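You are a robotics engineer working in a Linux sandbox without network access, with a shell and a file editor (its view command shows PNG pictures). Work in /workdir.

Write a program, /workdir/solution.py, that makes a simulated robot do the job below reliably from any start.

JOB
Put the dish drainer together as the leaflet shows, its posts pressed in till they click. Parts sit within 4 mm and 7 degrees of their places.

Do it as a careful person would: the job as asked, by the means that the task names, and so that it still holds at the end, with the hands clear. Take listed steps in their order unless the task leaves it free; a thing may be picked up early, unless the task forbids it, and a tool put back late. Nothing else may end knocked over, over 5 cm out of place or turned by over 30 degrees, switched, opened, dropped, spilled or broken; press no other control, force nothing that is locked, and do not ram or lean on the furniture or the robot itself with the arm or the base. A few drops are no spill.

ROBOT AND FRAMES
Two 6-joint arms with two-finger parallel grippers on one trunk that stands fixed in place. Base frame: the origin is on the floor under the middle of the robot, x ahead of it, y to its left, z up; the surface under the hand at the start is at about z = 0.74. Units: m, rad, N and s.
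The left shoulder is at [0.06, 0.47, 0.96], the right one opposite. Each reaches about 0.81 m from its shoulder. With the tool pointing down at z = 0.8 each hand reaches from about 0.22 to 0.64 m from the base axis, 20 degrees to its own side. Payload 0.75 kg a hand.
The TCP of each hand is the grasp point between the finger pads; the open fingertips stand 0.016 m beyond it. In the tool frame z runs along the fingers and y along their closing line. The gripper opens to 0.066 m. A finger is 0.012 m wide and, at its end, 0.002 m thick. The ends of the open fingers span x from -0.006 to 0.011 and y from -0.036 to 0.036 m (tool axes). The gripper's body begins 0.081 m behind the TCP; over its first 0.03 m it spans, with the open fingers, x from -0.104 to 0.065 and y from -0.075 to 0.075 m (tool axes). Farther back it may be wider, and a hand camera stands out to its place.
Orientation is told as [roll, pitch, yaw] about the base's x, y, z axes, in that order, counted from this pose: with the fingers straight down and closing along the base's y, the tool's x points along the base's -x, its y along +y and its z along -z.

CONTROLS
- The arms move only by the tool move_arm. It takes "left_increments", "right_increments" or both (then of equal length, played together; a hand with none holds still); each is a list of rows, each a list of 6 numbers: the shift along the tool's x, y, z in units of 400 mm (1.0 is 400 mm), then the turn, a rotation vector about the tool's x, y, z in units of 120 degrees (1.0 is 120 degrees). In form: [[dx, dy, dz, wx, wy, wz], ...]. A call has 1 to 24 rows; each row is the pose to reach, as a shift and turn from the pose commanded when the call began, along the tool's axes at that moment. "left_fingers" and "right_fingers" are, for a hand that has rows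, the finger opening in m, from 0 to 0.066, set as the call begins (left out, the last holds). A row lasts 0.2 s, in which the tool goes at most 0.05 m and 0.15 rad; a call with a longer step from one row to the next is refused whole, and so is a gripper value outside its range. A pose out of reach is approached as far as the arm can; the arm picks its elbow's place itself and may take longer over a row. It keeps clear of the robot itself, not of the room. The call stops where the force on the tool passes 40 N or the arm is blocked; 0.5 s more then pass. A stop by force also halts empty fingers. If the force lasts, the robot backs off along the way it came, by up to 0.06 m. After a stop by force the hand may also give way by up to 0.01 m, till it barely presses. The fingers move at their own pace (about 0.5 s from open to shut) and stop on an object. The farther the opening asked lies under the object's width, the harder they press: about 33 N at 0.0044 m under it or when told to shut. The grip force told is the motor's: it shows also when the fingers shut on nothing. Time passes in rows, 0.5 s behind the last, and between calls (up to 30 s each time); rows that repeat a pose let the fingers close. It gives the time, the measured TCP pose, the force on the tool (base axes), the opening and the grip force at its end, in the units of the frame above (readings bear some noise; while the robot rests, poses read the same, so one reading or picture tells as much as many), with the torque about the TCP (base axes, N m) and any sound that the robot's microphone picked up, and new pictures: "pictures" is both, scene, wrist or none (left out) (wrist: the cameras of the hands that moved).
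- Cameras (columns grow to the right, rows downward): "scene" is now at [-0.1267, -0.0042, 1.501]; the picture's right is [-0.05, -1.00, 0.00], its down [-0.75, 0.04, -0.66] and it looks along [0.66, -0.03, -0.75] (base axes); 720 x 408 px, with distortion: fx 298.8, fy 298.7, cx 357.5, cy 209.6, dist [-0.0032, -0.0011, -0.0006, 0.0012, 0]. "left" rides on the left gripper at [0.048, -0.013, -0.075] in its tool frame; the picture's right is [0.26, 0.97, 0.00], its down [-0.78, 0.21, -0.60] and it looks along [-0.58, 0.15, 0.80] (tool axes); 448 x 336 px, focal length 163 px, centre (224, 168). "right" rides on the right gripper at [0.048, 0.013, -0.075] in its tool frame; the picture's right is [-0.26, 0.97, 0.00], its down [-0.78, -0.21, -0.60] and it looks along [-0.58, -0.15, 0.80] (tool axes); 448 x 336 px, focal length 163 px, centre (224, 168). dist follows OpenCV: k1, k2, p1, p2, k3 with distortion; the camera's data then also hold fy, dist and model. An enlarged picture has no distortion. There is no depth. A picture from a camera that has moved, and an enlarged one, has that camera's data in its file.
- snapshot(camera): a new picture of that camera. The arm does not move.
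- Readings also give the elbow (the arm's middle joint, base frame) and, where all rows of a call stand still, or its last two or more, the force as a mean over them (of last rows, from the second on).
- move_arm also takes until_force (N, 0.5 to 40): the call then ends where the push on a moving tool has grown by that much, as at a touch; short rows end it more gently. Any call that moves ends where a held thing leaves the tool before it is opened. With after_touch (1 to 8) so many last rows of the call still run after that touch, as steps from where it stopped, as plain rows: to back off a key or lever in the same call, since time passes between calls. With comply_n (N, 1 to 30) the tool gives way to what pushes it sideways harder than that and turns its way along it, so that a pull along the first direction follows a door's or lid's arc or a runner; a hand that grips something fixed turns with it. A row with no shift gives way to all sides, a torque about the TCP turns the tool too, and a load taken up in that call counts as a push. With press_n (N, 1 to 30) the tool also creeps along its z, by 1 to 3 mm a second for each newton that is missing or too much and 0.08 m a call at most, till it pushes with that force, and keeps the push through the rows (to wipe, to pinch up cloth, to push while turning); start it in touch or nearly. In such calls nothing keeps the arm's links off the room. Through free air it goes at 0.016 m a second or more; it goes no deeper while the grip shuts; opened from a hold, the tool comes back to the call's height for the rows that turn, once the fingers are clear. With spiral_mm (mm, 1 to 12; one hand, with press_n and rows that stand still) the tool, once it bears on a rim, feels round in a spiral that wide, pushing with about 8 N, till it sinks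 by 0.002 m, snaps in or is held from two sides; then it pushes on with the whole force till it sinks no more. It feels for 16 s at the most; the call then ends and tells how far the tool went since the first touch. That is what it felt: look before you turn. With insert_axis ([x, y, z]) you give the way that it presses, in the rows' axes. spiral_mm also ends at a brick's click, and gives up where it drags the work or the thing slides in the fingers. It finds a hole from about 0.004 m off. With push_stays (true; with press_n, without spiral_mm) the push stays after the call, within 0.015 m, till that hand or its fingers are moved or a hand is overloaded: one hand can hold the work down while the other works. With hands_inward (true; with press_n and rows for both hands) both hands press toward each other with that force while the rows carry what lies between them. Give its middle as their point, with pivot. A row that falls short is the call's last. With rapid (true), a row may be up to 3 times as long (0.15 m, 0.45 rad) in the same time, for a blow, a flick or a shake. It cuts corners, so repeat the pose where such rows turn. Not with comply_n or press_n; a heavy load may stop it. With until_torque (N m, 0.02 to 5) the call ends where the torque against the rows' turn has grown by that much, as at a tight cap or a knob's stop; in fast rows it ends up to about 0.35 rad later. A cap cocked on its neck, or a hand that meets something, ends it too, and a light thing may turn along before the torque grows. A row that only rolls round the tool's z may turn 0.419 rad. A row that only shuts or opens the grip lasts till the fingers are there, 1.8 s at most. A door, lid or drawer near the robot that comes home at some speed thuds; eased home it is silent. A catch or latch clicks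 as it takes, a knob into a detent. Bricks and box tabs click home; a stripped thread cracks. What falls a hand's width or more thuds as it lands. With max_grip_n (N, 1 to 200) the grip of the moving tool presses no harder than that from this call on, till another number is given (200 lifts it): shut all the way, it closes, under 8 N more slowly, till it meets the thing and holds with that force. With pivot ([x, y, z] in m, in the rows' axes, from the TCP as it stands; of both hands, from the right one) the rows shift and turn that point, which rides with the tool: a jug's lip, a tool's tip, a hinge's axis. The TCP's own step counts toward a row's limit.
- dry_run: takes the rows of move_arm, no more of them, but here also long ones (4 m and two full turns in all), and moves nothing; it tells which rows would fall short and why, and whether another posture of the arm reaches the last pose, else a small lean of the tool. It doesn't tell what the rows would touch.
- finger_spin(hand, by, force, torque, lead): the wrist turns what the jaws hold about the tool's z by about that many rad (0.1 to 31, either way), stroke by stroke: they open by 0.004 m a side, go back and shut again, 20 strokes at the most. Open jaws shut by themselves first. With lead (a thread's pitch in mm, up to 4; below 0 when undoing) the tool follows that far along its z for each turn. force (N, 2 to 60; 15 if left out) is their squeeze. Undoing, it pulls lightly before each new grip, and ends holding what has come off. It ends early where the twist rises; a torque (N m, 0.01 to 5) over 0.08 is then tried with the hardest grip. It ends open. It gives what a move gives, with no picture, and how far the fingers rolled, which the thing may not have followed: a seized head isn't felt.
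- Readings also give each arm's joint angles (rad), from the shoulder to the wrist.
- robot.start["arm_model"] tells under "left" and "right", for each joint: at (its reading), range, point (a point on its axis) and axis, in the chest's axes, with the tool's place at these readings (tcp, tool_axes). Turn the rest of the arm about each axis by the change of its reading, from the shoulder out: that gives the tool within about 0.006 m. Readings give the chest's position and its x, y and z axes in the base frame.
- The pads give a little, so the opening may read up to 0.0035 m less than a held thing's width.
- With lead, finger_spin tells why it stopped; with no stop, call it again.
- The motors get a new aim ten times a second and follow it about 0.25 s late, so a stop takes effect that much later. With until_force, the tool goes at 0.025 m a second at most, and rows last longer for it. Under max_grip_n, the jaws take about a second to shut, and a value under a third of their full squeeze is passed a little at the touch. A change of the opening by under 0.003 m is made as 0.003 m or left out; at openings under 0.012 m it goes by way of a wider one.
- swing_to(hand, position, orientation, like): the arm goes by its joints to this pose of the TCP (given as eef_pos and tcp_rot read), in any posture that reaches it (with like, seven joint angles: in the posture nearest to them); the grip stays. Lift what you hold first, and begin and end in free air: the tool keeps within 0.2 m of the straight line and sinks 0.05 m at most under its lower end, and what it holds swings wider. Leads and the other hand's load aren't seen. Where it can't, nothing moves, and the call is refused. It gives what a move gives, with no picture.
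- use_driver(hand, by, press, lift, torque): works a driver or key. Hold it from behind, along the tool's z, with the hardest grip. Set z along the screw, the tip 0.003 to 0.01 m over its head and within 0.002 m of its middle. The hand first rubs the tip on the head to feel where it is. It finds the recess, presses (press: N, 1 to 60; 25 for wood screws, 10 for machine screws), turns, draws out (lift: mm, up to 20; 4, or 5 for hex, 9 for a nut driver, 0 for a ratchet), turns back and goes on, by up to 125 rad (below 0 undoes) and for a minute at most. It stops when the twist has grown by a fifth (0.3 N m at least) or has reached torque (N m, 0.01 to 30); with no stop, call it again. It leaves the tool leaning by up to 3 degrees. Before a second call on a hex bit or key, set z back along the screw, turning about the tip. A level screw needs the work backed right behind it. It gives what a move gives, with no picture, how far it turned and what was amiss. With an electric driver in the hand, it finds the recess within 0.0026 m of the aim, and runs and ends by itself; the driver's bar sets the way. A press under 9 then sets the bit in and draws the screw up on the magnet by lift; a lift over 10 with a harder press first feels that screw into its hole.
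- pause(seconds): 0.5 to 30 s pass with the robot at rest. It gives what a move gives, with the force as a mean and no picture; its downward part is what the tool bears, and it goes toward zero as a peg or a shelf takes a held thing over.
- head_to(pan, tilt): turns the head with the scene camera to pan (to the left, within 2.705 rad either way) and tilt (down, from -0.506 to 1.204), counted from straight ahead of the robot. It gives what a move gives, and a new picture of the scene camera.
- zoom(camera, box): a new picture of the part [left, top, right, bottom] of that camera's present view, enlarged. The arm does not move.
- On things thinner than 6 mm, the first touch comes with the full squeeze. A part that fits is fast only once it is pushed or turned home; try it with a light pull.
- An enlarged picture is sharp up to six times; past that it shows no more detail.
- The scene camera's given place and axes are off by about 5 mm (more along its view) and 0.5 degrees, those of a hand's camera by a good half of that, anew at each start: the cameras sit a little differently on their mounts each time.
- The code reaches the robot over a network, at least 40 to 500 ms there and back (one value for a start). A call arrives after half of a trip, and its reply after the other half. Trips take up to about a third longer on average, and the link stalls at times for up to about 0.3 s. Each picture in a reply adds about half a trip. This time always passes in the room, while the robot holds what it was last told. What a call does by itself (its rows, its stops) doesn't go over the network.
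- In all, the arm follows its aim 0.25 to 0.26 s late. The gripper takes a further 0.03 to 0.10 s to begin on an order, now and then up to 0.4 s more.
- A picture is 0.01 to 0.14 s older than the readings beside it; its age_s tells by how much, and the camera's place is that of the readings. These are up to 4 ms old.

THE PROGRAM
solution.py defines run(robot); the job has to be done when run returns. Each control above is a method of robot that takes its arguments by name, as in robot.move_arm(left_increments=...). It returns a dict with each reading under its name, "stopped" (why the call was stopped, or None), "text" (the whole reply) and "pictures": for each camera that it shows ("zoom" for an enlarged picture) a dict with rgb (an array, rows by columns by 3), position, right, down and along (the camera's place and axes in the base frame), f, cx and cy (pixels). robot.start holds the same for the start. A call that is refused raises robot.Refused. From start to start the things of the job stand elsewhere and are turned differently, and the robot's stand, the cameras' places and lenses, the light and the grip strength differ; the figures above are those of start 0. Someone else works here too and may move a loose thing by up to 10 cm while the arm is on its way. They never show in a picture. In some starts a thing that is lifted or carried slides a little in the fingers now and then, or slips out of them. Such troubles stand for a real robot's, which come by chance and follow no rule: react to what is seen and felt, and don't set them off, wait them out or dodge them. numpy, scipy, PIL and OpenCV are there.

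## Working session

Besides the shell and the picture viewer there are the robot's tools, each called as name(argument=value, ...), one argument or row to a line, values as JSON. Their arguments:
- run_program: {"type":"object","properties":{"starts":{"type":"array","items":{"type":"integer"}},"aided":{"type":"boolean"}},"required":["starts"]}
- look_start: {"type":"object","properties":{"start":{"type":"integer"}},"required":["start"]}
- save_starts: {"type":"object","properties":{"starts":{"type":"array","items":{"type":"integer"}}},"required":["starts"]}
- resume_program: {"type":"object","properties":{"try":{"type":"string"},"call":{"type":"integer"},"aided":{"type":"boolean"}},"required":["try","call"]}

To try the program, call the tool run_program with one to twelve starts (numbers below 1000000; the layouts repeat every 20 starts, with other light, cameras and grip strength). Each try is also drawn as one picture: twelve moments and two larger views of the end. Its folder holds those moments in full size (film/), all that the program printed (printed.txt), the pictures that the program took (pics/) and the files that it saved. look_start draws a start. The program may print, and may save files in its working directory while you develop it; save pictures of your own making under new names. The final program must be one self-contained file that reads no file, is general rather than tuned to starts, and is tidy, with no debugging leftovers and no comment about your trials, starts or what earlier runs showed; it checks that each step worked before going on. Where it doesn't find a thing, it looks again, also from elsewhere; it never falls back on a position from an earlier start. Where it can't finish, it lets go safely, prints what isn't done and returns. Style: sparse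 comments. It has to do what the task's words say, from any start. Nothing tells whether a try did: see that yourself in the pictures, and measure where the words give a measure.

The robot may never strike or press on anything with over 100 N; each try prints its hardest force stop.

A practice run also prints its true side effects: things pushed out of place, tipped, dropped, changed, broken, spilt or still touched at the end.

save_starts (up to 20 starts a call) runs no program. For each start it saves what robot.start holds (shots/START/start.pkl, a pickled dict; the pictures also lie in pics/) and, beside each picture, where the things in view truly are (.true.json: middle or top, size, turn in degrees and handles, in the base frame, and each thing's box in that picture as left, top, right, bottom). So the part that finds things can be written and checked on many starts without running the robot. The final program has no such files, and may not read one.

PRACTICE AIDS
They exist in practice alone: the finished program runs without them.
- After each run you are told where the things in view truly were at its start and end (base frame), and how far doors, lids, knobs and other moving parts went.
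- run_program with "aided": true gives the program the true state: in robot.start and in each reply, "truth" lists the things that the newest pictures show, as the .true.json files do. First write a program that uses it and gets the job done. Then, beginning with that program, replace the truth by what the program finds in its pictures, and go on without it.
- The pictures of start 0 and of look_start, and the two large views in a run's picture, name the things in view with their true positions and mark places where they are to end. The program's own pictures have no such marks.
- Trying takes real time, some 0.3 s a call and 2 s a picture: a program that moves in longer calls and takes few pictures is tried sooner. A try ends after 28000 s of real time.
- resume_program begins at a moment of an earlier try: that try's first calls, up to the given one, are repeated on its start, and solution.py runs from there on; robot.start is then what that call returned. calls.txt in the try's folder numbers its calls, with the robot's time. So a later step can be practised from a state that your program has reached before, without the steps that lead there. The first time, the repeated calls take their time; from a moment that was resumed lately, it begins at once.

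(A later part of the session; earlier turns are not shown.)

```bash
cd /workdir/dev; cat s1_core.py s2_models.py
```

```text
import copy

import numpy as np
import cv2
from scipy.linalg import block_diag
from scipy.spatial import ConvexHull
from scipy.spatial.transform import Rotation

MM = 0.001
DEG = np.pi / 180
TABLE = 0.74
EX, EY, EZ = np.eye(3)
DOWN = np.diag([-1.0, 1.0, -1.0])
RNG = np.random.default_rng(0)


# ---------------------------------------------------------------- geometry

def rot(v):
    return cv2.Rodrigues(np.asarray(v, float))[0]


def rotvec(R):
    return Rotation.from_matrix(R).as_rotvec()


def frame(p=(0, 0, 0), R=None):
    T = np.eye(4)
    T[:3, 3] = p
    if R is not None:
        T[:3, :3] = R
    return T


def flat(x, y, z, yaw=0.0):
    return frame((x, y, z), rot((0, 0, yaw)))


def inv(T):
    return frame(-T[:3, :3].T @ T[:3, 3], T[:3, :3].T)


def apply(T, P):
    return np.asarray(P, float) @ T[:3, :3].T + T[:3, 3]


def apply_each(frames, p):
    return frames[..., :3, :3] @ p + frames[..., :3, 3]


def twist(x):
    return frame(x[:3], rot(x[3:6]))


def untwist(T):
    return np.r_[T[:3, 3], rotvec(T[:3, :3])]


def nudged(T, x):
    """T shifted and turned about its own origin, along the outer frame's axes."""
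    return frame(T[:3, 3] + x[:3], rot(x[3:6]) @ T[:3, :3])


def gap(A, B):
    """The nudge that takes A to B."""
    return np.r_[B[:3, 3] - A[:3, 3], rotvec(B[:3, :3] @ A[:3, :3].T)]


def raised(T, dz):
    return frame(T[:3, 3] + dz * EZ, T[:3, :3])


def along(T, dz):
    return T @ frame(dz * EZ)


def norm(v):
    return np.linalg.norm(v, axis=-1)


def unit(v):
    v = np.asarray(v, float)
    return v / np.maximum(norm(v), 1e-12)[..., None]


def wrap(a):
    return (a + np.pi) % (2 * np.pi) - np.pi


def yaw_of(T):
    return np.arctan2(T[1, 0] - T[0, 1], T[0, 0] + T[1, 1])


def tilt_of(T):
    return np.arccos(np.clip(T[2, 2], -1, 1))


def corners(lo, hi):
    return np.array([(x, y, z) for x in (lo[0], hi[0]) for y in (lo[1], hi[1]) for z in (lo[2], hi[2])], float)


def solid(points):
    """A convex body as rows (n, d) with n.p + d <= 0 inside."""
    return np.unique(ConvexHull(points).equations.round(7), axis=0)


def box(lo, hi):
    return solid(corners(lo, hi))


def prism(x, y, r, z0, z1):
    a = np.arange(8) * np.pi / 4
    return solid([(x + r * np.cos(t), y + r * np.sin(t), z) for t in a for z in (z0, z1)])


def placed(T, solids):
    back = inv(T)
    return [s @ back for s in solids]


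def distance(P, solids):
    """The least distance of the points from the bodies (a little short near corners)."""
    return min((s[:, :3] @ P.T + s[:, 3:]).max(0).min() for s in solids) if len(P) and solids else 1.0


def hidden(eye, P, solids):
    out = np.zeros(len(P), bool)
    D = P - eye
    length = norm(D)
    for s in solids:
        rate = D @ s[:, :3].T
        rate[np.abs(rate) < 1e-12] = 1e-12
        t = -(s[:, :3] @ eye + s[:, 3]) / rate
        enter = np.where(rate < 0, t, 0).max(1).clip(0)
        leave = np.where(rate > 0, t, 1).min(1).clip(None, 1)
        out |= (leave - enter) * length > 0.8 * MM
    return out


# ---------------------------------------------------------------- edges
# A row holds a point, its tangent, its outward side, the picture channel that
# shows it, and the sign of that channel's outward change (0: either).

ANY, LIGHT, TEAL, YELLOW, WOOD = range(5)


def edge_rows(P, T, out, channel, sign):
    E = np.zeros((len(P), 11))
    E[:, :3], E[:, 3:6], E[:, 6:9], E[:, 9], E[:, 10] = P, T, out, channel, sign
    return E


def line(a, b, step=3 * MM):
    a, b = np.array(a, float), np.array(b, float)
    n = max(1, int(round(norm(b - a) / step)))
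    return a + np.outer((np.arange(n) + 0.5) / n, b - a), np.tile(unit(b - a), (n, 1))


def arc(centre, r, u=EX, v=EY, a0=0.0, a1=2 * np.pi, n=12):
    a = a0 + (a1 - a0) * (np.arange(n) + 0.5) / n
    c, s = np.cos(a)[:, None], np.sin(a)[:, None]
    return centre + r * (c * u + s * v), c * v - s * u


def segment(a, b, out, channel=ANY, sign=0, step=3 * MM):
    return edge_rows(*line(a, b, step), out, channel, sign)


def ring(centre, r, channel=ANY, sign=0, u=EX, v=EY, n=12):
    P, T = arc(np.array(centre, float), r, u, v, n=n)
    return edge_rows(P, T, (P - centre) / r, channel, sign)


def tube(curve, r, eye, channel=ANY, sign=0):
    C, T = curve
    side = unit(np.cross(T, C - eye))
    r = np.reshape(r, (-1, 1))
    return np.vstack([edge_rows(C + s * r * side, T, s * side, channel, sign) for s in (1, -1)])


def ball(centre, r, eye, channel=ANY, sign=0, n=20):
    d = unit(centre - eye)
    u = unit(np.cross(d, EZ + 0.01 * EX))
    return ring(centre, r, channel, sign, u, np.cross(d, u), n)


# ---------------------------------------------------------------- pictures

class View:
    BINS = 16

    def __init__(self, picture):
        self.rgb = np.asarray(picture["rgb"])
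        self.h, self.w = self.rgb.shape[:2]
        self.f = picture["f"]
        self.centre = np.array([picture["cx"], picture["cy"]]) - 0.5
        axes = np.array([picture[k] for k in ("right", "down", "along")], float).T
        self.told = frame(picture["position"], Rotation.from_matrix(axes).as_matrix())
        self.pose = self.told
        self.cache = {}

    def pixels(self, P):
        """Pixels of points given in the camera's frame."""
        return self.centre + self.f * P[..., :2] / np.maximum(P[..., 2:], 0.005)

    def project(self, P):
        return self.pixels(apply(inv(self.pose), P))

    def rays(self, uv):
        xy = (np.atleast_2d(uv) - self.centre) / self.f
        return np.c_[xy, np.ones(len(xy))] @ self.pose[:3, :3].T

    def on_level(self, uv, z):
        d = self.rays(uv)
        return self.pose[:3, 3] + d * ((z - self.pose[2, 3]) / d[:, 2])[:, None]

    def inside(self, uv, margin=2):
        return ((uv > margin) & (uv < np.array([self.w, self.h]) - 1 - margin)).all(-1)

    def logs(self):
        if "logs" not in self.cache:
            self.cache["logs"] = np.log(cv2.GaussianBlur(self.rgb.astype(np.float32), (0, 0), 0.7) + 12)
        return self.cache["logs"]

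    def channel(self, which):
        r, g, b = cv2.split(self.logs())
        if which == LIGHT:
            return np.exp((r + g + b) / 3)
        if which == TEAL:
            return np.clip((g + b) / 2 - r, -0.1, 0.7)
        if which == WOOD:
            return np.clip(r - b, -0.25, 1.2)
        return np.clip((r + g) / 2 - b, 0.2, 1.6)

    def slope(self, which):
        if ("slope", which) not in self.cache:
            if which == ANY:
                g = self.slope(LIGHT)
                for other in (0.7 * self.slope(TEAL), 0.7 * self.slope(YELLOW)):
                    g = np.where((norm(other) > norm(g))[..., None], other, g)
            else:
                plane = self.channel(which)
                g = np.dstack([cv2.Sobel(plane, -1, 1, 0), cv2.Sobel(plane, -1, 0, 1)]) / 8
                if which == LIGHT:
                    g /= cv2.GaussianBlur(plane, (0, 0), 4)[..., None]
            self.cache["slope", which] = g
        return self.cache["slope", which]

    def response(self, which, spread):
        """Edge evidence by direction, widened by `spread` pixels; maps shrink as it grows."""
        if ("raw", which) not in self.cache:
            g = self.slope(which)
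            size = norm(g) + 1e-6
            weight = size ** 2 / (size ** 2 + 0.035 ** 2)
            maps = []
            for k in range(self.BINS):
                a = 2 * np.pi * k / self.BINS
                c = (g[..., 0] * np.float32(np.cos(a)) + g[..., 1] * np.float32(np.sin(a))) / size
                c = np.square(c if which == ANY else np.maximum(c, 0))
                maps.append(cv2.convertScaleAbs(np.square(np.square(c)) * weight, alpha=127))
            self.cache["raw", which] = maps
        if (which, spread) not in self.cache:
            shrink = max(1, spread // 2)
            maps = []
            for m in self.cache["raw", which]:
                if spread > 1:
                    m = cv2.dilate(cv2.blur(m, (2, 2)), np.ones((spread | 1, spread | 1), np.uint8))[::shrink, ::shrink]
                maps.append(cv2.GaussianBlur(m, (0, 0), 0.6 * spread / shrink))
            maps = np.array(maps)
            maps = maps.astype(np.int8) - np.round(0.6 * maps.mean(0)).astype(np.int8)
            self.cache[which, spread] = np.pad(maps, ((0, 0), (1, 1), (1, 1))), shrink
        return self.cache[which, spread]


class Sight:
    """The visible edges of one thing in one view; `place(x)` is the thing in the camera's frame."""

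    def __init__(self, view, edges, place, blockers=(), weight=1.0):
        self.view, self.edges, self.place, self.blockers, self.weight = view, edges, place, blockers, weight

    def prepare(self, x):
        T = self.place(x)
        E = self.edges(inv(T)[:3, 3])
        P = apply(T, E[:, :3])
        uv = self.view.pixels(P)
        keep = (P[:, 2] > 0.02) & self.view.inside(uv)
        keep[keep] = ~hidden(np.zeros(3), P[keep], self.blockers)
        E, P, uv = E[keep], P[keep], uv[keep]
        tangent = self.view.pixels(P + 1e-4 * E[:, 3:6] @ T[:3, :3].T) - uv
        out = self.view.pixels(P + 1e-4 * E[:, 6:9] @ T[:3, :3].T) - uv
        n = unit(tangent)[:, ::-1] * (1, -1)
        n *= np.where((n * out).sum(1) * np.where(E[:, 10] < 0, -1, 1) < 0, -1, 1)[:, None]
        keep = norm(tangent) * P[:, 2] / self.view.f > 0.12e-4
        self.E, self.uv, self.normal, self.depth = E[keep], uv[keep], n[keep], P[keep, 2]
        return len(self.E)

    def jacobian(self, x, steps):
        J = np.zeros((len(self.E), 2, len(x)))
        for k in np.flatnonzero(steps):
            y = x.copy()
            y[k] += 0.01 * steps[k]
            J[:, :, k] = 100 * (self.view.pixels(apply(self.place(y), self.E[:, :3])) - self.uv)
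        return J

    def evidence(self, uv, spread, rows=slice(None)):
        """Summed response for each set of pixels in uv (sets, points, 2)."""
        total = np.zeros(len(uv))
        normal, channel = self.normal[rows], self.E[rows, 9]
        k = np.round(np.arctan2(normal[:, 1], normal[:, 0]) * View.BINS / (2 * np.pi)).astype(int) % View.BINS
        for which in np.unique(channel):
            maps, shrink = self.view.response(int(which), spread)
            m = channel == which
            ij = (uv[:, m] / shrink + 1.5).astype(int)
            total += maps[k[m], ij[..., 1].clip(0, maps.shape[1] - 1), ij[..., 0].clip(0, maps.shape[2] - 1)].sum(1)
        return total / 127

    def offsets(self, reach):
        """For each point the distance along its normal to the picture's edge, and how clear that edge is."""
        d = np.arange(-reach - 1, reach + 1.1, 0.5)
        at = (self.uv[:, None] + d[None, :, None] * self.normal[:, None]).astype(np.float32)
        rise = np.zeros(at.shape[:2])
        for which in np.unique(self.E[:, 9]):
            m = self.E[:, 9] == which
            g = cv2.remap(self.view.slope(int(which)), at[m], None, cv2.INTER_CUBIC)
            r = (g * self.normal[m, None]).sum(2)
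            r = np.abs(r) if which == ANY else np.maximum(r, 0)
            rise[m] = r * (r / (norm(g) + 1e-6)) ** 2
        mid, before, after = rise[:, 1:-1], rise[:, :-2], rise[:, 2:]
        clear = mid ** 2 / (mid ** 2 + 0.03 ** 2)
        merit = (mid >= before) * (mid > after) * np.sqrt(mid) * np.exp(-(d[1:-1] / reach) ** 2)
        i, j = np.arange(len(mid)), merit.argmax(1)
        bend = np.minimum(before[i, j] - 2 * mid[i, j] + after[i, j], -1e-9)
        fine = np.clip(0.25 * (before[i, j] - after[i, j]) / bend, -0.25, 0.25)
        return d[1:-1][j] + fine, clear[i, j] * (merit[i, j] > 0)


class Fit:
    """Finds the x (prior: zero mean, deviations sigma) that lays the sights' edges on the pictures."""

    def __init__(self, sights, sigma, x=None):
        self.sights = sights
        self.sigma = np.array(sigma, float)
        self.x = np.zeros(len(self.sigma)) if x is None else np.array(x, float)
        self.cov = np.diag(self.sigma ** 2)
        self.support, self.count = 0.0, 0

    def seen(self):
        return [s for s in self.sights if s.prepare(self.x)]

    def find(self, tries=1500):
        sights = self.seen()
        if sights:
            doubt = np.median(np.concatenate([norm(norm(s.jacobian(self.x, self.sigma))) for s in sights]))
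            self.search([s for s in (16, 8, 4) if s < 0.7 * doubt] + [2], tries).refine()
        return self

    def search(self, spreads, tries):
        scale = np.where(self.sigma > 0, self.sigma, 1)
        root = np.diag((self.sigma > 0) * 1.0)
        for spread in spreads:
            sights = self.seen()
            count = sum(len(s.E) for s in sights)
            if not count:
                break
            rows = slice(None, None, 1 + count // 260)
            J = [s.jacobian(self.x, self.sigma)[rows] for s in sights]
            points = sum(len(j) * s.weight for j, s in zip(J, sights))
            motion = sum(j.reshape(-1, len(scale)).T @ j.reshape(-1, len(scale)) for j in J) / sum(map(len, J))
            local = np.linalg.cholesky(np.linalg.inv(motion / spread ** 2 + 2 * np.eye(len(scale)))) * (self.sigma > 0)[:, None]
            if spread != spreads[0]:
                root = 1.5 * local

            def score(Z):
                total = sum(s.weight * s.evidence(s.uv[rows] + (Z @ j.reshape(-1, len(scale)).T).reshape(len(Z), -1, 2),
                                                  spread, rows) for s, j in zip(sights, J))
                return total / points - 0.004 * ((Z + self.x / scale) ** 2).sum(1)

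            Z = RNG.normal(size=(tries if spread == spreads[0] else 300, len(scale))) @ root.T
            Z[0] = 0
            S = score(Z)
            for keep, size in ((40, 1.0), (30, 0.8), (20, 0.6), (10, 0.45), (6, 0.3), (4, 0.2)):
                best = np.argsort(-S)[:keep]
                new = Z[RNG.choice(best, 300)] + size * RNG.normal(size=(300, len(scale))) @ local.T
                Z, S = np.vstack([Z[best], new]), np.r_[S[best], score(new)]
            self.x = self.x + Z[S.argmax()] * self.sigma
        return self

    def refine(self, reaches=(4, 3, 2, 2, 1.5)):
        scale = np.where(self.sigma > 0, self.sigma, 1)
        for reach in reaches:
            sights = self.seen()
            if not sights:
                self.support = 0.0
                break
            A = np.vstack([(s.jacobian(self.x, self.sigma) * s.normal[:, :, None]).sum(1) for s in sights])
            found = [s.offsets(reach) for s in sights]
            d, clear = (np.concatenate(c) for c in zip(*found))
            trust = np.concatenate([s.weight / (1 + (0.25 * MM * s.view.f / s.depth) ** 2) for s in sights])
            z = np.zeros(len(scale))
            for _ in range(5):
                w = trust * clear / (1 + ((d - A @ z) / (0.35 * reach)) ** 2) ** 2
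                H = A.T @ (A * w[:, None]) + np.eye(len(z))
                z = np.linalg.solve(H, A.T @ (w * d) - self.x / scale)
            self.x = self.x + z * self.sigma
            self.cov = np.linalg.inv(H) * np.outer(self.sigma, self.sigma)
< truncated lines 406-416 >
... * MM


def slab(lo, hi, step=5):
    """Points on the surface of a box given in mm."""
    axes = [np.linspace(a, b, int(np.ceil((b - a) / step)) + 1) for a, b in zip(lo, hi)]
    P = np.stack(np.meshgrid(*axes), -1).reshape(-1, 3)
    return P[((P == lo) | (P == hi)).any(1)] * MM


def rod(a, b, r):
    cube = corners(-r * np.ones(3), r * np.ones(3))
    return solid(np.vstack([a + cube, b + cube]))


class Gripper:
    """In the tool's frame; the finger is the one on the +y side, with its pad at y = 0."""
    tip = mm((-2, 0, 16), (9, 0, 16), (-2, 3, 16), (9, 3.5, 16))
    knuckle = mm((-19, 0, -30), (26, 0, -30), (-12, 24, -30), (19, 24, -30))
    root = corners(mm(-22, 0, -81), mm(27, 27, -30))
    boxes = [((-30, -75, -112), (32, 75, -81)), ((-110, -24, -140), (-30, 24, -81)),
             ((36, -24, -98), (66, 24, -68)), ((-38, -38, -235), (38, 38, -112))]
    core = mm((3, 0, 8, 7), (3, 0, -10, 14), (3, 0, -30, 22), (3, 0, -55, 24), (0, 0, -90, 28), (0, 50, -96, 20), (0, -50, -96, 20),
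              (-80, 0, -110, 26), (50, 0, -83, 15))
    finger = [solid(np.vstack([tip, knuckle])), solid(root)]
    shade = solid(mm((-1.3, 0, 16), (8, 0, 16), (8, 3.4, 16), (-1.3, 2, 16), (24, 33, -60), (24, 0, -60), (-28, 0, -60), (-20, 30, -60)))
    body = [box(mm(*lo), mm(*hi)) for lo, hi in boxes]
    body_cloud = np.vstack([slab(lo, hi, 12) for lo, hi in boxes])

    @classmethod
    def both(cls, P, width):
        P = P + width / 2 * EY
        return np.vstack([P, P * (1, -1, 1)])

    @classmethod
    def fingers(cls, width):
        """What the fingers hide from a camera."""
        solids = placed(frame(width / 2 * EY), [cls.shade])
        return solids + [s * (1, -1, 1, 1) for s in solids]

    @classmethod
    def outline(cls, width):
        return np.vstack([cls.both(np.vstack([cls.tip, cls.knuckle, cls.root]), width)]
                         + [corners(mm(*lo), mm(*hi)) for lo, hi in cls.boxes])

    @classmethod
    def cloud(cls, width):
        t = np.linspace(0, 1, 12)[:, None, None]
        rings = (1 - t) * cls.tip + t * cls.knuckle
        P = np.vstack([rings.reshape(-1, 3), ((rings + rings[:, [1, 3, 0, 2]]) / 2).reshape(-1, 3), slab((-22, 0, -81), (27, 27, -30), 9)])
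        return np.vstack([cls.both(P, width), cls.body_cloud])

    @classmethod
    def distance(cls, P, width):
        """How near the points come to the gripper."""
        P = P[(np.abs(P - mm(-22, 0, -110)) < mm(120, 110, 160)).all(1)]
        folded = np.c_[P[:, 0], np.abs(P[:, 1]) - width / 2, P[:, 2]]
        return min(distance(folded, cls.finger), distance(P[P[:, 2] < -0.035], cls.body))

    @staticmethod
    def edges(width):
        E = []
        for s in (1, -1):
            near, far = mm(8.0, s * 3.45, 16) + s * width / 2 * EY, mm(-1.3, 0, 16) + s * width / 2 * EY
            back, inner = mm(4.3, s * 7.8, -20), mm(-7.07, s * 2.0, -20)
            E.append(segment(near + 0.05 * back, near + back, (1, 0.3 * s, 0), LIGHT, 1, 1.5 * MM))
            E.append(segment(far + 0.05 * inner, far + inner, -s * EY, LIGHT, 1, 1.5 * MM))
            E.append(segment(far, far + mm(9, 0, 0), (0, -s, 0.3), LIGHT, 1, 1.5 * MM))
        return np.vstack(E)


# ---------------------------------------------------------------- the kit
# Sizes in mm. Each thing's origin is the middle of its underside.

def join(curves):
    return tuple(np.vstack(c) for c in zip(*curves))


def column(x, y, r, z0, z1):
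    return np.vstack([arc(mm(x, y, z), r * MM, n=8)[0] for z in np.linspace(z0, z1, int((z1 - z0) / 5) + 2)])


def walls(a, b, z0, z1, t, x=0.0, y=0.0):
    return [((x - a, y - b, z0), (x - a + t, y + b, z1)), ((x + a - t, y - b, z0), (x + a, y + b, z1)),
            ((x - a, y - b, z0), (x + a, y - b + t, z1)), ((x - a, y + b - t, z0), (x + a, y + b, z1))]


def box_edges(eye, lo, hi, channel, sign, step=3):
    """The outline of a box in `channel`, and its creases in any."""
    lo, hi, E = mm(*lo), mm(*hi), []
    for k in range(3):
        i, j = (k + 1) % 3, (k + 2) % 3
        for si in (-1, 1):
            for sj in (-1, 1):
                a, b, out = lo.copy(), hi.copy(), np.zeros(3)
                a[i] = b[i] = hi[i] if si > 0 else lo[i]
                a[j] = b[j] = hi[j] if sj > 0 else lo[j]
                out[i], out[j] = si, sj
                facing = int(si * (eye[i] - a[i]) > 0) + int(sj * (eye[j] - a[j]) > 0)
                if facing:
                    E.append(segment(a, b, out, *((channel, sign) if facing == 1 else (ANY, 0)), step * MM))
    return np.vstack(E)


def frame_edges(a, b, z, channel=ANY, sign=0, x=0.0, y=0.0, trim=0.0, step=3):
    c, E = mm(x, y, z), []
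    for out, run, d, half in ((EX, EY, a, b), (-EX, EY, a, b), (EY, EX, b, a), (-EY, EX, b, a)):
        mid, arm = c + out * d * MM, run * (half - trim) * MM
        E.append(segment(mid - arm, mid + arm, out, channel, sign, step * MM))
    return np.vstack(E)


class Grasp:
    """The tool's pose in a thing's frame, for fingers that close along `closing` on `point`."""

    def __init__(self, point, closing, approach, width, cost, depth=4.0, slack=8.0, side=3.0):
        R = np.c_[np.cross(closing, approach), closing, approach]
        self.pad = mm(side, 0, depth)
        self.pose = frame(mm(*point) - R @ self.pad, R)
        self.width = width * MM
        self.opening = min((width + 2 * slack) * MM, 0.066)
        self.cost = cost + 0.5 * (np.arccos(np.clip(-approach[2], -1, 1)) / (35 * DEG)) ** 2


def fan(point, closing, width, cost, pitches, approach=-EZ, **options):
    """Grasps that lean about the closing line, with the hand either way round."""
    return [Grasp(point, s * closing, rot(p * DEG * closing) @ approach, width, cost, **options) for p in pitches for s in (1, -1)]


class Shape:
    boxes, columns, floors = (), (), ()
    folds = 2
    trust = 0.6
    falls = pokes = ()

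    def __init__(self):
        self.solids = [box(mm(*lo), mm(*hi)) for lo, hi in list(self.boxes) + list(self.floors)]
        self.solids += [prism(*mm(x, y, r, z0, z1 - 1.2)) for x, y, r, z0, z1 in self.columns]
        self.cloud = np.vstack([slab(*b) for b in self.boxes] + [column(*c) for c in self.columns])
        self.measure()

    def measure(self):
        self.flats = [box(mm(*lo), mm(*hi)) for lo, hi in self.floors]
        P = np.vstack([self.cloud] + [corners(mm(*lo), mm(*hi)) for lo, hi in self.floors])
        self.hull = P[ConvexHull(P).vertices]
        self.envelope = solid(self.hull)
        self.middle = (P.min(0) + P.max(0)) / 2
        self.turns = np.array([flat(0, 0, 0, 2 * np.pi * k / self.folds) for k in range(self.folds)])
        self.grasps = self.holds()

    def holds(self):
        return []

    def rests(self, fallen):
        """The ways it can stand or lie, each with the turn after which it looks the same."""
        ways = [(np.eye(3), 2 * np.pi / self.folds)] + [(rot(np.array(v) * DEG), 2 * np.pi) for v in self.falls if fallen]
        floor = TABLE if self.floors else TABLE + 0.007
        return [(frame((0, 0, floor - (self.hull @ R[2]).min()), R), period) for R, period in ways]

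    def visible(self, eye):
        E = self.edges(eye)
        return E[~hidden(eye, E[:, :3], self.solids)]


class Base(Shape):
    HOOPS = [(-144.2 + 30 * k, -31.9) for k in range(6)]
    POSTS = [(-127.2 + 84 * k, 74.1) for k in range(4)]
    PEGS, WELL, FLOOR = (55.0, -31.9), (123.1, -31.9), 8.0
    floors = [((-163, -108, 0), (163, 108, FLOOR))]
    boxes = walls(164, 109, 0, 19, 3) + walls(31.5, 55.5, FLOOR, 21.5, 2, *WELL)
    columns = [(x, y + s, 7.3, 8, 26) for x, y in HOOPS for s in (-45, 45)] + [(x, y, 9.4, 8, 24) for x, y in POSTS]
    folds, trust = 1, 0.42

    def edges(self, eye):
        E = [ring(mm(*self.PEGS, 20) + mm(0, s, 0), 2.07 * MM, LIGHT, -1, n=6) for s in (-24, 24)]
        for x, y, r, _, z in self.columns:
            bore, drop = (3.1, 1.0) if r < 8 else (4.5, 0.65)
            E += [ring(mm(x, y, z - drop), bore * MM, LIGHT, 1), ring(mm(x, y, z), r * MM, LIGHT, -1)]
        for out, run, d, half in ((EX, EY, 162.5, 90), (-EX, EY, 162.5, 90), (EY, EX, 107.9, 145), (-EY, EX, 107.9, 145)):
            if eye @ out < d * MM:
                mid = out * d * MM + mm(0, 0, 18.2)
                rim = tube(line(mid - run * half * MM, mid + run * half * MM, 6 * MM), 2 * MM, eye, LIGHT, 1)
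                E.append(rim[rim[:, 6:9] @ (out + 0.3 * EZ) > 0])
        return np.vstack(E + [frame_edges(32.3, 56.35, 22.2, LIGHT, -1, *self.WELL, trim=5, step=5)])


class Hoop(Shape):
    feet = mm((0, 45, 0), (0, -45, 0))
    trust, falls = 0.52, [(0, 90, 0)]

    def __init__(self):
        y, z, r = mm(45, 85, 22.5)
        parts = [line((0, r - y, z), (0, y - r, z))]
        for s in (-1, 1):
            parts += [line((0, s * y, 0.001), (0, s * y, 0.03), 2 * MM), line((0, s * y, 0.03), (0, s * y, z - r)),
                      arc(np.array([0, s * (y - r), z - r]), r, s * EY, EZ, 0, np.pi / 2, 7)]
        self.wire = join(parts)
        self.cloud = np.vstack([self.wire[0] + 3 * MM * d for d in (EX, -EX, EY, -EY, EZ)] + [self.feet])
        path = mm((0, -45, 0), (0, -45, 71), (0, -31, 85), (0, 31, 85), (0, 45, 71), (0, 45, 0))
        self.solids = [rod(a, b, 2.2 * MM) for a, b in zip(path, path[1:])] + [prism(*mm(0, y, 4.2, 15, 18.5)) for y in (-45, 45)]
        self.measure()

    def holds(self):
        # A pinch on the straight bar lets the hoop swing; the bend does not.
        return fan((0, 40.5, 76.5), EX, 6, 0.0, range(-60, 61, 10))

    def edges(self, eye):
        ends = np.vstack([ring(foot + 0.8 * MM * EZ, 2.95 * MM, n=10) for foot in self.feet])
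        return np.vstack([tube(self.wire, 2.95 * MM, eye), ends[(ends[:, 6:9] * unit((eye - ends[:, :3]) * (1, 1, 0))).sum(1) > 0.5]])

    def visible(self, eye):
        return self.edges(eye)


class Dish(Shape):
    boxes = walls(25, 42, 0, 26, 2.8) + [((-25, -42, 0), (25, 42, 2.5))]
    feet = mm((0, 24, 3), (0, -24, 3))
    falls = [(0, 90, 0), (90, 0, 0), (180, 0, 0)]

    def holds(self):
        pinches = [(23.5, y, EX, abs(y) / 50) for y in (0, -12, 12, -24, 24)] + [(x, 40.5, EY, 0.3 + abs(x) / 30) for x in (0, -5, 5, -9, 9)]
        grasps = fan((0, 0, 15), EX, 50, 0.0, range(-48, 49, 12), depth=7)
        for x, y, closing, cost in pinches:
            for z, depth, extra in ((19, 7, 0.0), (21.5, 11, 0.7)):
                grasps += fan((x, y, z), closing, 3, cost + extra, range(-48, 49, 6), depth=depth, slack=6.5)
        return grasps

    def edges(self, eye):
        return np.vstack([box_edges(eye, (-25.05, -42.1, 0), (25.05, 42.1, 26), YELLOW, -1), frame_edges(22.1, 39.1, 26)]
                         + [ring(mm(0, y, 3), 4.85 * MM, YELLOW, 1) for y in (-24, 24)])


class Cup(Shape):
    SLOTS = (-17.0, 17.0)
    boxes = (walls(28, 52, 0, 80, 2.8) + [((-28, -52, 0), (28, 52, 2.5))]
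             + [((x - 2, y - 4, 3), (x + 2, y + 4, 79)) for y in SLOTS for x in (-23, 23)])
    feet = mm((25, 49, 80), (-25, 49, 80), (25, -49, 80), (-25, -49, 80))
    falls = Dish.falls

    def holds(self):
        pitches = range(-48, 49, 12)
        return (fan((0, 0, 62), EX, 56, 0.0, pitches) + fan((0, 28, 62), EX, 56, 0.6, pitches)
                + fan((26.5, 0, 71), EX, 3, 0.8, pitches, depth=6) + fan((0, 50.5, 71), EY, 3, 1.0, pitches, depth=6))

    def edges(self, eye):
        return np.vstack([box_edges(eye, (-28, -52, 0), (28, 52, 80), TEAL, -1), frame_edges(25.1, 49.1, 80)])


class Divider(Shape):
    boxes = [((-24.4, -1.4, 0), (24.4, 1.4, 73.5)), ((-12, -1.4, 73.5), (12, 1.4, 98))]
    feet = mm((24, 0, 0), (-24, 0, 0), (24, 0, 74), (-24, 0, 74))
    trust, falls = 0.5, [(90, 0, 0)]

    def holds(self):
        return fan((0, 0, 90), EY, 3, 0.0, range(-60, 61, 10), depth=6)

    def edges(self, eye):
        w, z, t, r, h, b = mm(24.5, 73.8, 13, 7.2, 100, 1.5)
        parts = [(line((r - t, 0, h), (t - r, 0, h), 2 * MM), EZ), (line((0.004 - w, 0, 0), (w - 0.004, 0, 0)), -EZ)]
        for s in (-1, 1):
            bend = arc(np.array([s * (t - r), 0, h - r]), r, s * EX, EZ, 0, np.pi / 2, 4)
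            parts += [(line((s * w, 0, 0.004), (s * w, 0, z)), s * EX), (line((s * w, 0, z), (s * t, 0, z), 2 * MM), EZ),
                      (line((s * t, 0, z), (s * t, 0, h - r), 2 * MM), s * EX), (bend, unit(bend[0] - (s * (t - r), 0, h - r)))]
        E = np.vstack([edge_rows(P, T, out, ANY, 0) for (P, T), out in parts])
        near = 1.0 if eye[1] > 0 else -1.0
        side = np.where(((eye - E[:, :3]) * E[:, 6:9]).sum(1) > 0, -near, near)
        E[:, 1], E[:, 7] = side * b, side
        return E


class Post(Shape):
    columns = [(0, 0, 4, 0, 13), (0, 0, 7.3, 13, 60), (0, 0, 6.5, 58, 98), (0, 0, 7.3, 98, 108), (0, 0, 4, 108, 111)]
    feet = mm((0, 0, 0), (0, 0, 20))
    folds, trust, falls = 36, 0.55, [(0, 90, 0)]
    # Ways to put the lowest edge of the nearly shut fingers on its head.
    pokes = [Grasp((0, 0, 111), EY, rot(p * DEG * EY) @ -EZ, 4, 0.0, depth=16, slack=0, side=3.5 - np.clip(0.225 * p, -4.5, 4.5))
             for p in range(-60, 61, 10)]

    def holds(self):
        return fan((0, 0, 84), EY, 13.5, 0.0, range(-65, 66, 5))[::2]

    def edges(self, eye):
        shaft = line(mm(0, 0, 16), mm(0, 0, 94), 3.3 * MM)
        top = ball(mm(0, 0, 103.3), 7.6 * MM, eye)
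        E = [tube(shaft, np.linspace(7.8, 6.35, len(shaft[0])) * MM, eye, TEAL, -1), top[top[:, 8] > -0.3],
             tube(line(mm(0, 0, 2), mm(0, 0, 11), 2 * MM), 3.9 * MM, eye, TEAL, -1)]
        front = unit(eye * (1, 1, 0))
        for z, r, out in ((0.4, 3.5, -EZ), (96.5, 6.9, EZ)):
            E.append(edge_rows(*arc(mm(0, 0, z), r * MM, front, np.cross(EZ, front), -0.8, 0.8, 5), out, TEAL, -1))
        return np.vstack(E)

    def visible(self, eye):
        E = self.edges(eye)
        return E[~hidden(eye, E[:, :3], self.solids[1:2])]


class HoopBoard(Shape):
    HOOPS = [(-90 + 36 * k, 0) for k in range(6)]
    floors = [((-119, -119, 0), (119, 119, 10))]
    columns = [(x, s, 6.8, 10, 36) for x, _ in HOOPS for s in (-45, 45)]
    trust = 0.4

    def edges(self, eye):
        E = [box_edges(eye, (-119.6, -119.6, 0), (119.6, 119.6, 9.8), WOOD, -1, 8)]
        for x, y, r, _, z in self.columns:
            E += [ring(mm(x, y, z), r * MM, n=8), tube(line(mm(x, y, 14), mm(x, y, 34), 7 * MM), r * MM, eye)]
        return np.vstack(E)


class PostBoard(Shape):
    POSTS = [(-84.5 + 56 * k, 84.5) for k in range(4)]
    DIVIDERS = [(-88, -73), (-88, -21)]
    floors = HoopBoard.floors
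    boxes = [((x - 19.5, y - 7, 10), (x + 19.5, y + 7, 27)) for x, y in DIVIDERS]
    columns = [(x, y, 8, 10, 28) for x, y in POSTS]
    folds, trust = 1, 0.4

    def edges(self, eye):
        return np.vstack([box_edges(eye, (-119.6, -119.6, 0), (119.6, 119.6, 9.8), WOOD, -1, 8)]
                         + [box_edges(eye, lo, hi, ANY, 0, 5) for lo, hi in self.boxes]
                         + [ring(mm(x, y, 27.6), 7.8 * MM, n=8) for x, y in self.POSTS])
```

```bash
cd /workdir/dev; sed -n 400,410p s1_core.py; cat s3_belief.py s4_rig.py
```

```text
            for _ in range(5):
                w = trust * clear / (1 + ((d - A @ z) / (0.35 * reach)) ** 2) ** 2
                H = A.T @ (A * w[:, None]) + np.eye(len(z))
                z = np.linalg.solve(H, A.T @ (w * d) - self.x / scale)
            self.x = self.x + z * self.sigma
            self.cov = np.linalg.inv(H) * np.outer(self.sigma, self.sigma)
            hits = clear * (np.abs(d - A @ z) < 1.2)
            self.support, self.count = hits.mean(), len(hits)
            for s, h in zip(sights, np.split(hits, np.cumsum([len(s.E) for s in sights])[:-1])):
                s.hits = h
        return self


# ---------------------------------------------------------------- belief

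def spread_of(shift_mm, turn_deg):
    return np.r_[np.broadcast_to(shift_mm, 3) * MM, np.broadcast_to(turn_deg, 3) * DEG]


class Belief:
    """One Gaussian over the calibrations (vectors) and the poses of things (frames)."""

    def __init__(self):
        self.value, self.index, self.cov = {}, {}, np.zeros((0, 0))

    def put(self, key, value, sigma):
        sigma = np.asarray(sigma, float)
        if key not in self.index:
            self.index[key] = slice(len(self.cov), len(self.cov) + len(sigma))
            self.cov = np.pad(self.cov, (0, len(sigma)))
        i = self.index[key]
        self.value[key] = value
        self.cov[i, :] = self.cov[:, i] = 0
        self.cov[i, i] = np.diag(sigma ** 2) if sigma.ndim == 1 else sigma

    def loosen(self, key, sigma):
        i = self.index[key]
        self.cov[i, i] += np.diag(sigma ** 2) if sigma.ndim == 1 else sigma

    def sigma(self, key):
        return np.sqrt(np.diag(self.cov)[self.index[key]])

    def stepped(self, key, dx):
        v = self.value[key]
        return nudged(v, dx) if v.ndim == 2 else v + dx

    def jacobian(self, pose, keys):
        H = np.zeros((6, len(self.cov)))
        T = pose(self.value)
        for key in keys:
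            i = self.index[key]
            for k, e in enumerate(np.eye(i.stop - i.start)):
                D = pose({**self.value, key: self.stepped(key, 1e-4 * e)})
                W = D[:3, :3] @ T[:3, :3].T
                H[:, i.start + k] = 1e4 * np.r_[D[:3, 3] - T[:3, 3], (W - W.T)[[2, 0, 1], [1, 2, 0]] / 2]
        return T, H

    def absorb(self, H, root, fit):
        """Takes in a fit of the quantity H.state + noise = root.x."""
        gain = np.linalg.solve(root, H @ self.cov).T
        dx = gain @ fit.x
        self.cov = self.cov - gain @ (np.eye(len(fit.x)) - fit.cov) @ gain.T
        for key, i in self.index.items():
            self.value[key] = self.stepped(key, dx[i])

    def snapshot(self):
        return dict(self.value), self.cov.copy()

    def restore(self, saved):
        self.value.update(saved[0])
        n = len(saved[1])
        self.cov[:n, :] = self.cov[:, :n] = 0
        self.cov[:n, :n] = saved[1]


# ---------------------------------------------------------------- arms

JOINTS = [0, 1, 3, 4, 5, 6]


class Chain:
    """Kinematics of one arm as its motors tell it."""

    def __init__(self, model, chest):
        self.range = np.array(model["range"])[JOINTS]
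        axis, point = unit(np.array(model["axis"])[JOINTS]), np.array(model["point"])[JOINTS] + chest
        T = np.eye(4)
        axes, points = [], []
        for a, p, q in zip(axis, point, np.array(model["at"])[JOINTS]):
            axes.append(T[:3, :3] @ a)
            points.append(apply(T, p))
            R = rot(-q * a)
            T = T @ frame(p - R @ p, R)
        T = T @ frame(np.array(model["tcp"]) + chest, Rotation.from_matrix(np.array(model["tool_axes"]).T).as_matrix())
        self.sign = np.sign([a[k] for a, k in zip(axes, (2, 1, 1, 2, 1, 2))])
        self.shoulder = points[1]
        self.upper = (points[2] - points[1]) * (1, 0, 1)
        self.fore = norm(points[4] - points[2])
        self.hand = norm(T[:3, 3] - points[4])
        self.tool = np.round(T[:3, :3])

    def links(self, q):
        a = q * self.sign
        R = rot(a[0] * EZ) @ rot(a[1] * EY)
        elbow = self.shoulder + R @ self.upper
        R = R @ rot(a[2] * EY)
        wrist = elbow + self.fore * R[:, 2]
        R = R @ rot(a[3] * EZ) @ rot(a[4] * EY) @ rot(a[5] * EZ)
        return elbow, wrist, frame(wrist + self.hand * R[:, 2], R @ self.tool)

    def forward(self, q):
        return self.links(q)[2]

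    def inverse(self, T):
        """Joints for one pose or a stack of them (elbow up, wrist bent down), and the wrist's distance."""
        d = T[..., :3, 3] - self.hand * T[..., :3, 2] - self.shoulder
        l1, l2, far = norm(self.upper), self.fore, norm(d)
        waist = np.arctan2(d[..., 1], d[..., 0])
        aim = np.arctan2(np.hypot(d[..., 0], d[..., 1]), d[..., 2])
        upper = aim - np.arccos(np.clip((l1 ** 2 + far ** 2 - l2 ** 2) / (2 * l1 * far), -1, 1))
        fore = aim + np.arccos(np.clip((l2 ** 2 + far ** 2 - l1 ** 2) / (2 * l2 * far), -1, 1))
        upper = upper - np.arctan2(self.upper[0], self.upper[2])
        arm = Rotation.from_euler("ZY", np.c_[np.ravel(waist), np.ravel(fore)]).as_matrix().reshape(T[..., :3, :3].shape)
        W = np.swapaxes(arm, -1, -2) @ T[..., :3, :3] @ self.tool.T
        roll, spin = np.arctan2(W[..., 1, 2], W[..., 0, 2]), np.arctan2(W[..., 2, 1], -W[..., 2, 0])
        bend = np.arccos(np.clip(W[..., 2, 2], -1, 1))
        return np.stack([waist, upper, fore - upper, roll, bend, spin], -1) * self.sign, far


class Arm:
    """An arm whose true pose is its reading corrected by joint offsets and a shift of its base.

    Friction and sag keep each joint behind its command by a lead, which lies outside SLACK while it moves.
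    """
    SLACK = {1: (-0.024, 0.007, 0.008), 2: (-0.003, 0.002, 0.002), 4: (-0.002, 0.002, 0.002)}
    STIFFNESS = np.array([200, 300, 200, 50, 90, 15])

    def __init__(self, side, start, belief):
        self.name, self.belief, self.holder = side, belief, None
        self.out = 1 if side == "left" else -1
        self.wall = 0.595 if side == "left" else 0.7
        self.chain = Chain(start["arm_model"][side], np.array(start["chest position"]))
        belief.put(side, np.zeros(15), np.r_[np.array([1.2, 0.6, 0.6, 3, 2.5, 3]) * DEG, [5 * MM] * 3, spread_of((2, 2, 4), 0.4)])
        self.read(start)
        self.whole = View(start["pictures"][side])
        self.mount = inv(self.reading) @ self.whole.told
        self.command = self.reading
        self.lead = np.zeros(6)
        self.ratings = {}

    def read(self, reply):
        side = self.name
        R = Rotation.from_euler("xyz", reply[side + "_tcp_rot"]).as_matrix() @ DOWN
        self.reading = frame(reply[side + "_eef_pos"], R)
        self.q, self.angles = self.chain.inverse(self.reading)[0], reply[side + "_joint angles"]
        self.force = np.array(reply.get(side + "_mean force", reply[side + "_ft_force"]), float)
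        self.width = reply[side + "_grip_width"]

    def true(self, q, values=None):
        cal = (values or self.belief.value)[self.name]
        T = self.chain.forward(q + cal[:6])
        T[:3, 3] += cal[6:9]
        return T

    @property
    def pose(self):
        return self.true(self.q)

    def lens(self, values):
        return self.mount @ twist(values[self.name][9:])

    def joints(self, T):
        cal = self.belief.value[self.name]
        T = np.array(T)
        T[..., :3, 3] -= cal[6:9]
        q, far = self.chain.inverse(T)
        return q - cal[:6], far

    def comfort(self, T):
        """Joints for the pose or poses, and a cost that is infinite out of reach."""
        q, far = self.joints(T)
        lo, hi = self.chain.range.T
        ok = ((q > lo + 0.05) & (q < hi - 0.05)).all(-1) & (far < 0.596) & (far > 0.16)
        ok &= (q[..., 4] > 0.25) & (np.abs(q[..., 3]) < 1.45) & (np.abs(q[..., 0]) < 2.0)
        ok &= self.out * apply_each(T, -self.chain.hand * EZ)[..., 1] < self.wall - 0.085
        cost = (np.maximum(far - 0.565, 0) / 0.03) ** 2 + 0.4 * q[..., 3] ** 2 + (np.maximum(0.6 - q[..., 4], 0) / 0.35) ** 2
        return q, np.where(ok, cost, np.inf)

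    def slope(self, point):
        """How the tool's `point` and its orientation move with each joint."""
        here = self.pose @ frame(point)
        return 1e4 * np.array([gap(here, self.true(self.q + 1e-4 * u) @ frame(point)) for u in np.eye(6)]).T

    def taken_up(self, step):
        """The commands' lead with the slack against `step` taken up."""
        lead = self.lead.copy()
        for j, (down, up, play) in self.SLACK.items():
            if step[j] > (8e-4 if j == 1 else 2e-3) and lead[j] < up - play:
                lead[j] = up
            if step[j] < -2e-3 and lead[j] > down + play:
                lead[j] = down
        return lead

    def free_lead(self):
        """The commands' lead without any push."""
        return np.clip(self.lead, -np.array([2, 25, 5, 5, 7, 3]) * 1e-3, np.array([2, 8, 8, 5, 2, 3]) * 1e-3)

    def rows(self, path):
        """The poses to command so that the joints go through `path`."""
        poses, at, self.lead = [self.command], self.q, self.free_lead()
        for q in path:
            self.lead = self.taken_up(q - at)
            poses += self.bridge(poses[-1], self.chain.forward(q + self.lead))
            at = q
        return poses[1:]

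    @staticmethod
    def bridge(A, B):
        x = gap(A, B)
        n = int(max(norm(x[:3]) / 0.048, norm(x[3:]) / 0.145)) + 1
        return [nudged(A, x * k / n) for k in range(1, n + 1)]

    def miss(self, T, point):
        return gap(self.pose @ frame(point), T @ frame(point))

    def step_for(self, wish, point, scale=spread_of(0.5, 0.4), freedom=(0.05,) * 6):
        """The joint step that best moves the tool's `point` by `wish`."""
        J = self.slope(point) / scale[:, None]
        return np.linalg.solve(J.T @ J + np.diag(np.power(freedom, -2)), J.T @ (wish / scale))


# ---------------------------------------------------------------- moving and looking

class Trouble(Exception):
    """A step went wrong; `thing` may not be where it was believed."""

    def __init__(self, message, thing=None):
        super().__init__(message)
        self.thing = thing


class Thing:
    """Its pose is kept relative to its holder: an arm, another thing, or None for the room."""

    def __init__(self, name, shape):
        self.name, self.shape = name, shape
        self.known = self.clicked = False
        self.holder = self.seat = self.grasp = None

    def chain(self):
        links = [self]
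        while links[-1].holder:
            links.append(links[-1].holder)
        return links


class Rig:
    """The robot's calls, and what its pictures tell about where things are."""

    def __init__(self, robot):
        self.robot = robot
        self.belief = Belief()
        self.belief.put("scene", np.zeros(6), spread_of(7, 0.6))
        self.arms = {side: Arm(side, robot.start, self.belief) for side in ("left", "right")}
        self.scene = View(robot.start["pictures"]["scene"])
        self.things = []
        self.clicks = 0

    def take(self, reply):
        for arm in self.arms.values():
            arm.read(reply)
        self.clicks += any(word in str(reply.get("heard")) for word in ("snap", "click"))
        return reply

    def held(self, arm):
        return next((t for t in self.things if t.holder is arm), None)

    def lose(self, part):
        self.put(part, self.where(part), spread_of(5, 5))
        part.known, part.seat = False, None

    def check_grips(self):
        for arm in self.arms.values():
            part = self.held(arm)
            if part and arm.width < max(part.grasp.width - 5 * MM, 0.8 * MM):
                self.lose(part)
                raise Trouble("the %s has slipped out of the fingers" % part.name, part)

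    def anchor(self, arm):
        """Tells the robot outright which pose is commanded, as its own record of that can shift."""
        orientation = Rotation.from_matrix(arm.command[:3, :3] @ DOWN).as_euler("xyz")
        try:
            self.take(self.robot.swing_to(hand=arm.name, position=arm.command[:3, 3].tolist(),
                                          orientation=orientation.tolist(), like=list(arm.angles)))
        except self.robot.Refused as e:
            note("REFUSED", e)  # DEV
            pass
        arm.lead = arm.chain.inverse(arm.command)[0] - arm.q

    def send(self, poses, hold=0, width=None, **options):
        """Commands each arm in `poses` through its list; returns why the motion stopped, if it did."""
        total = max(map(len, poses.values())) + hold
        for first in range(0, total, 24):
            call = dict(options)
            for arm, P in poses.items():
                P = (P + P[-1:] * total)[first:min(first + 24, total)]
                steps = [untwist(inv(arm.command) @ T) / np.repeat([0.4, 120 * DEG], 3) for T in P]
                call[arm.name + "_increments"] = np.round(steps, 7).tolist()
                if width is not None and first == 0:
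                    call[arm.name + "_fingers"] = float(np.clip(width, 0, 0.066))
                arm.command = P[-1]
            reply = self.take(self.robot.move_arm(**call))
            for arm in self.arms.values():
                if reply["stopped"] and arm in poses:
                    arm.command = arm.reading
                arm.lead = arm.chain.inverse(arm.command)[0] - arm.q
                if arm in poses and np.abs(arm.lead[[2, 4]]).max() > 0.075 and norm(arm.force) < 12:
                    note("ADRIFT", arm.lead * 1e3, arm.force)  # DEV
                    arm.command = arm.chain.forward(arm.q + arm.free_lead())
                    self.anchor(arm)
            self.check_grips()
            if reply["stopped"]:
                return reply["stopped"]
        return None

    def follow(self, arm, path, **options):
        """Takes the arm through a list of joint angles."""
        before = arm.q
        stopped = self.send({arm: arm.rows(path)}, hold=1, **options)
        self.belief.loosen(arm.name, np.r_[[2e-4] * 6, [0.3 * MM] * 3, np.zeros(6)] * np.sqrt(norm(arm.q - before)))
        return stopped

    @staticmethod
    def eased(n):
        t = np.arange(1, n + 1) / n
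        return t * t * (3 - 2 * t)

    def joint_line(self, arm, q0, q1, pace=0.028):
        x = gap(arm.chain.forward(q0), arm.chain.forward(q1))
        n = int(max(norm(x[:3]) / pace, norm(x[3:]) / 0.09, np.abs(q1 - q0).max() / 0.1)) + 2
        return [q0 + (q1 - q0) * t for t in self.eased(n)]

    def nudge(self, arm, step, hold=0, **options):
        """Adds a step to the joint commands, so that what a joint lags behind is kept."""
        lead = arm.taken_up(step)
        x = gap(arm.reading, arm.chain.forward(arm.q + step))
        n = 2 + int(max(norm(x[:3]) / 0.005, norm(x[3:]) / 0.03))
        poses = [arm.command]
        for t in np.arange(1, n + 1) / n:
            poses += arm.bridge(poses[-1], arm.chain.forward(arm.q + lead + t * step))
        return self.send({arm: poses[1:]}, hold, **options)

    def glide(self, arm, T, point=np.zeros(3), stride=0.015, within=0.003):
        """Takes the tool's `point` straight to its place in T, step by step; True once it is there."""
        way = arm.miss(T, point)[:3]
        for _ in range(int(norm(way) / stride) + 9):
            miss = arm.miss(T, point)
            if norm(miss[:3] * (1, 1, 0.7)) < within and norm(miss[3:]) < 7 * within:
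                return True
            ahead = miss[:3] @ unit(way)
            wish = 0.7 * miss
            wish[:3] += unit(way) * (np.clip(0.9 * ahead, -stride, stride) - 0.7 * ahead)
            if self.nudge(arm, arm.step_for(wish, point)) or -arm.force @ unit(way) > 14:
                note("  glide blocked", arm.force)  # DEV
                break
        return False

    def push(self, arm, point, force):
        """Adds to the commands what makes the tool's `point` push with `force` more."""
        step = arm.slope(point)[:3].T @ force / arm.STIFFNESS
        return self.send({arm: arm.bridge(arm.command, arm.chain.forward(arm.q + arm.lead + step))}, hold=2)

    def relax(self, arm):
        self.follow(arm, [arm.q])

    def grip(self, arm, width, rows=4, **options):
        return self.send({arm: [arm.command]}, hold=rows, width=width, **options)

    def put(self, thing, T, sigma, holder=None):
        """Sets the thing's pose in the room, and what it rides on."""
        thing.holder, thing.known = holder, True
        self.belief.put(thing.name, inv(self.where(holder)) @ T, sigma)

    def where(self, thing, values=None):
        values = values or self.belief.value
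        if thing is None:
            return np.eye(4)
        if isinstance(thing, Arm):
            return thing.true(thing.q, values)
        return self.where(thing.holder, values) @ values[thing.name]

    def hull(self, thing):
        return apply(self.where(thing), thing.shape.hull)

    def eye(self, camera, values=None):
        values = values or self.belief.value
        if camera == "scene":
            return nudged(self.scene.told, values["scene"])
        arm = self.arms[camera]
        return arm.true(arm.q, values) @ arm.lens(values)

    def view(self, camera, picture):
        view = View(picture)
        view.camera, view.pose = camera, self.eye(camera)
        return view

    def zoom(self, camera, points, margin=0.02, most=5.5):
        """An enlarged picture that holds the world points, as far as the camera sees them."""
        whole = self.scene if camera == "scene" else self.arms[camera].whole
        P = apply(inv(self.eye(camera)), points)
        size = np.array([whole.w, whole.h], float)
        uv, pad = whole.pixels(P), margin * whole.f / np.maximum(P[:, 2:], 0.05)
        lo, hi = np.clip((uv - pad).min(0), 0, size), np.clip((uv + pad).max(0), 0, size)
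        share = min(max(((hi - lo) / size).max(), 1 / most), 0.95)
        middle = np.clip((lo + hi) / 2, share * size / 2, size - share * size / 2)
        window = np.r_[middle - share * size / 2, middle + share * size / 2]
        return self.view(camera, self.robot.zoom(camera=camera, box=window.round(1).tolist())["pictures"]["zoom"])

    def robot_solids(self, camera):
        solids = []
        for side, arm in self.arms.items():
            solids += placed(arm.pose, Gripper.fingers(arm.width) + (Gripper.body if side != camera else []))
            elbow, wrist, _ = arm.chain.links(arm.q)
            solids.append(rod(elbow, wrist, 0.035))
        return solids

    def blockers(self, view, but):
        solids = self.robot_solids(view.camera)
        for other in self.things:
            if other.known and other not in but:
                solids += placed(self.where(other), other.shape.solids)
        return placed(inv(self.eye(view.camera)), solids)

    def prior(self, view, thing):
        """The thing in the camera's frame, its slope by the state, and the noise beside the state."""
        camera = view.camera
        if thing.holder and thing.holder.name == camera:
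            def pose(values):
                return inv(thing.holder.lens(values)) @ values[thing.name]
            shake = spread_of(0.05, 0.02)
        else:
            def pose(values):
                return inv(self.eye(camera, values)) @ self.where(thing, values)
            shake = spread_of(0.1, 0.005) if camera == "scene" else spread_of(0.2, 0.08)
        T, H = self.belief.jacobian(pose, {camera} | {link.name for link in thing.chain()})
        lever = np.eye(6)
        lever[:3, 3:] = np.cross(T[:3, 3], np.eye(3))
        noise = lever @ np.diag(shake ** 2) @ lever.T + np.diag(spread_of((0.2, 0.2, 0.2 + 1.5 * norm(T[:3, 3])), 0.12) ** 2)
        return T, H, noise

    def match(self, views, thing, slack=None, tries=1500):
        """Fits the thing to the views, starting from the belief widened by `slack`; `accept` takes the result in."""
        priors = [self.prior(view, thing) for view in views]
        H = np.vstack([p[1] for p in priors])
        slack = np.zeros((6, 6)) if slack is None else slack
        own = H[:, self.belief.index[thing.name]]
        S = H @ self.belief.cov @ H.T + own @ slack @ own.T + block_diag(*[p[2] for p in priors])
        root = np.linalg.cholesky(S)
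        sights = [Sight(view, thing.shape.visible, lambda x, T=p[0], L=root[6 * k:6 * k + 6]: nudged(T, L @ x), self.blockers(view, [thing]))
                  for k, (view, p) in enumerate(zip(views, priors))]
        fit = Fit(sights, np.ones(len(root))).find(tries)

        def accept():
            self.belief.loosen(thing.name, slack)
            self.belief.absorb(H, root, fit)
        fit.accept = accept
        return fit

    def play(self, thing, shift_mm, turn_deg, point=None):
        """A covariance for a thing that shifts and turns about `point`, by amounts along its own axes."""
        R = self.belief.value[thing.name][:3, :3]
        L = block_diag(R, R)
        L[:3, 3:] = np.cross(R.T, -R @ (thing.shape.middle if point is None else point)).T
        return L @ np.diag(spread_of(shift_mm, turn_deg) ** 2) @ L.T

    def observe(self, views, thing, *slacks, gain=0.05):
        """Updates the thing from the views, allowing it ever more play till it fits well."""
        best = None
        for k, slack in enumerate(slacks or [None]):
            fit = self.match(views, thing, slack, 1500 * (k + 1))
            note("  see", thing.name, [v.camera for v in views], k, fit)  # DEV
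            if fit.count > 20 and fit.support > (best.support + gain if best else thing.shape.trust):
                best = fit
                if fit.support > thing.shape.trust + 0.14:
                    break
        if best:
            best.accept()
        return best is not None

    def calibrate_fingers(self, arm):
        view = self.zoom(arm.name, apply(arm.pose, mm((0, -45, 0), (0, 45, 0), (0, 0, 16))), 0.012)
        T, H = self.belief.jacobian(lambda values: inv(arm.lens(values)), [arm.name])
        root = np.linalg.cholesky(H @ self.belief.cov @ H.T + np.diag(spread_of(0.3, 0.3) ** 2))
        edges = Gripper.edges(arm.width)
        fit = Fit([Sight(view, lambda eye: edges, lambda x: nudged(T, root @ x))], np.ones(6)).find(3000)
        note("  fingers", arm.name, fit)  # DEV
        if fit.support > 0.7:
            self.belief.absorb(H, root, fit)
        return fit.support > 0.7
```

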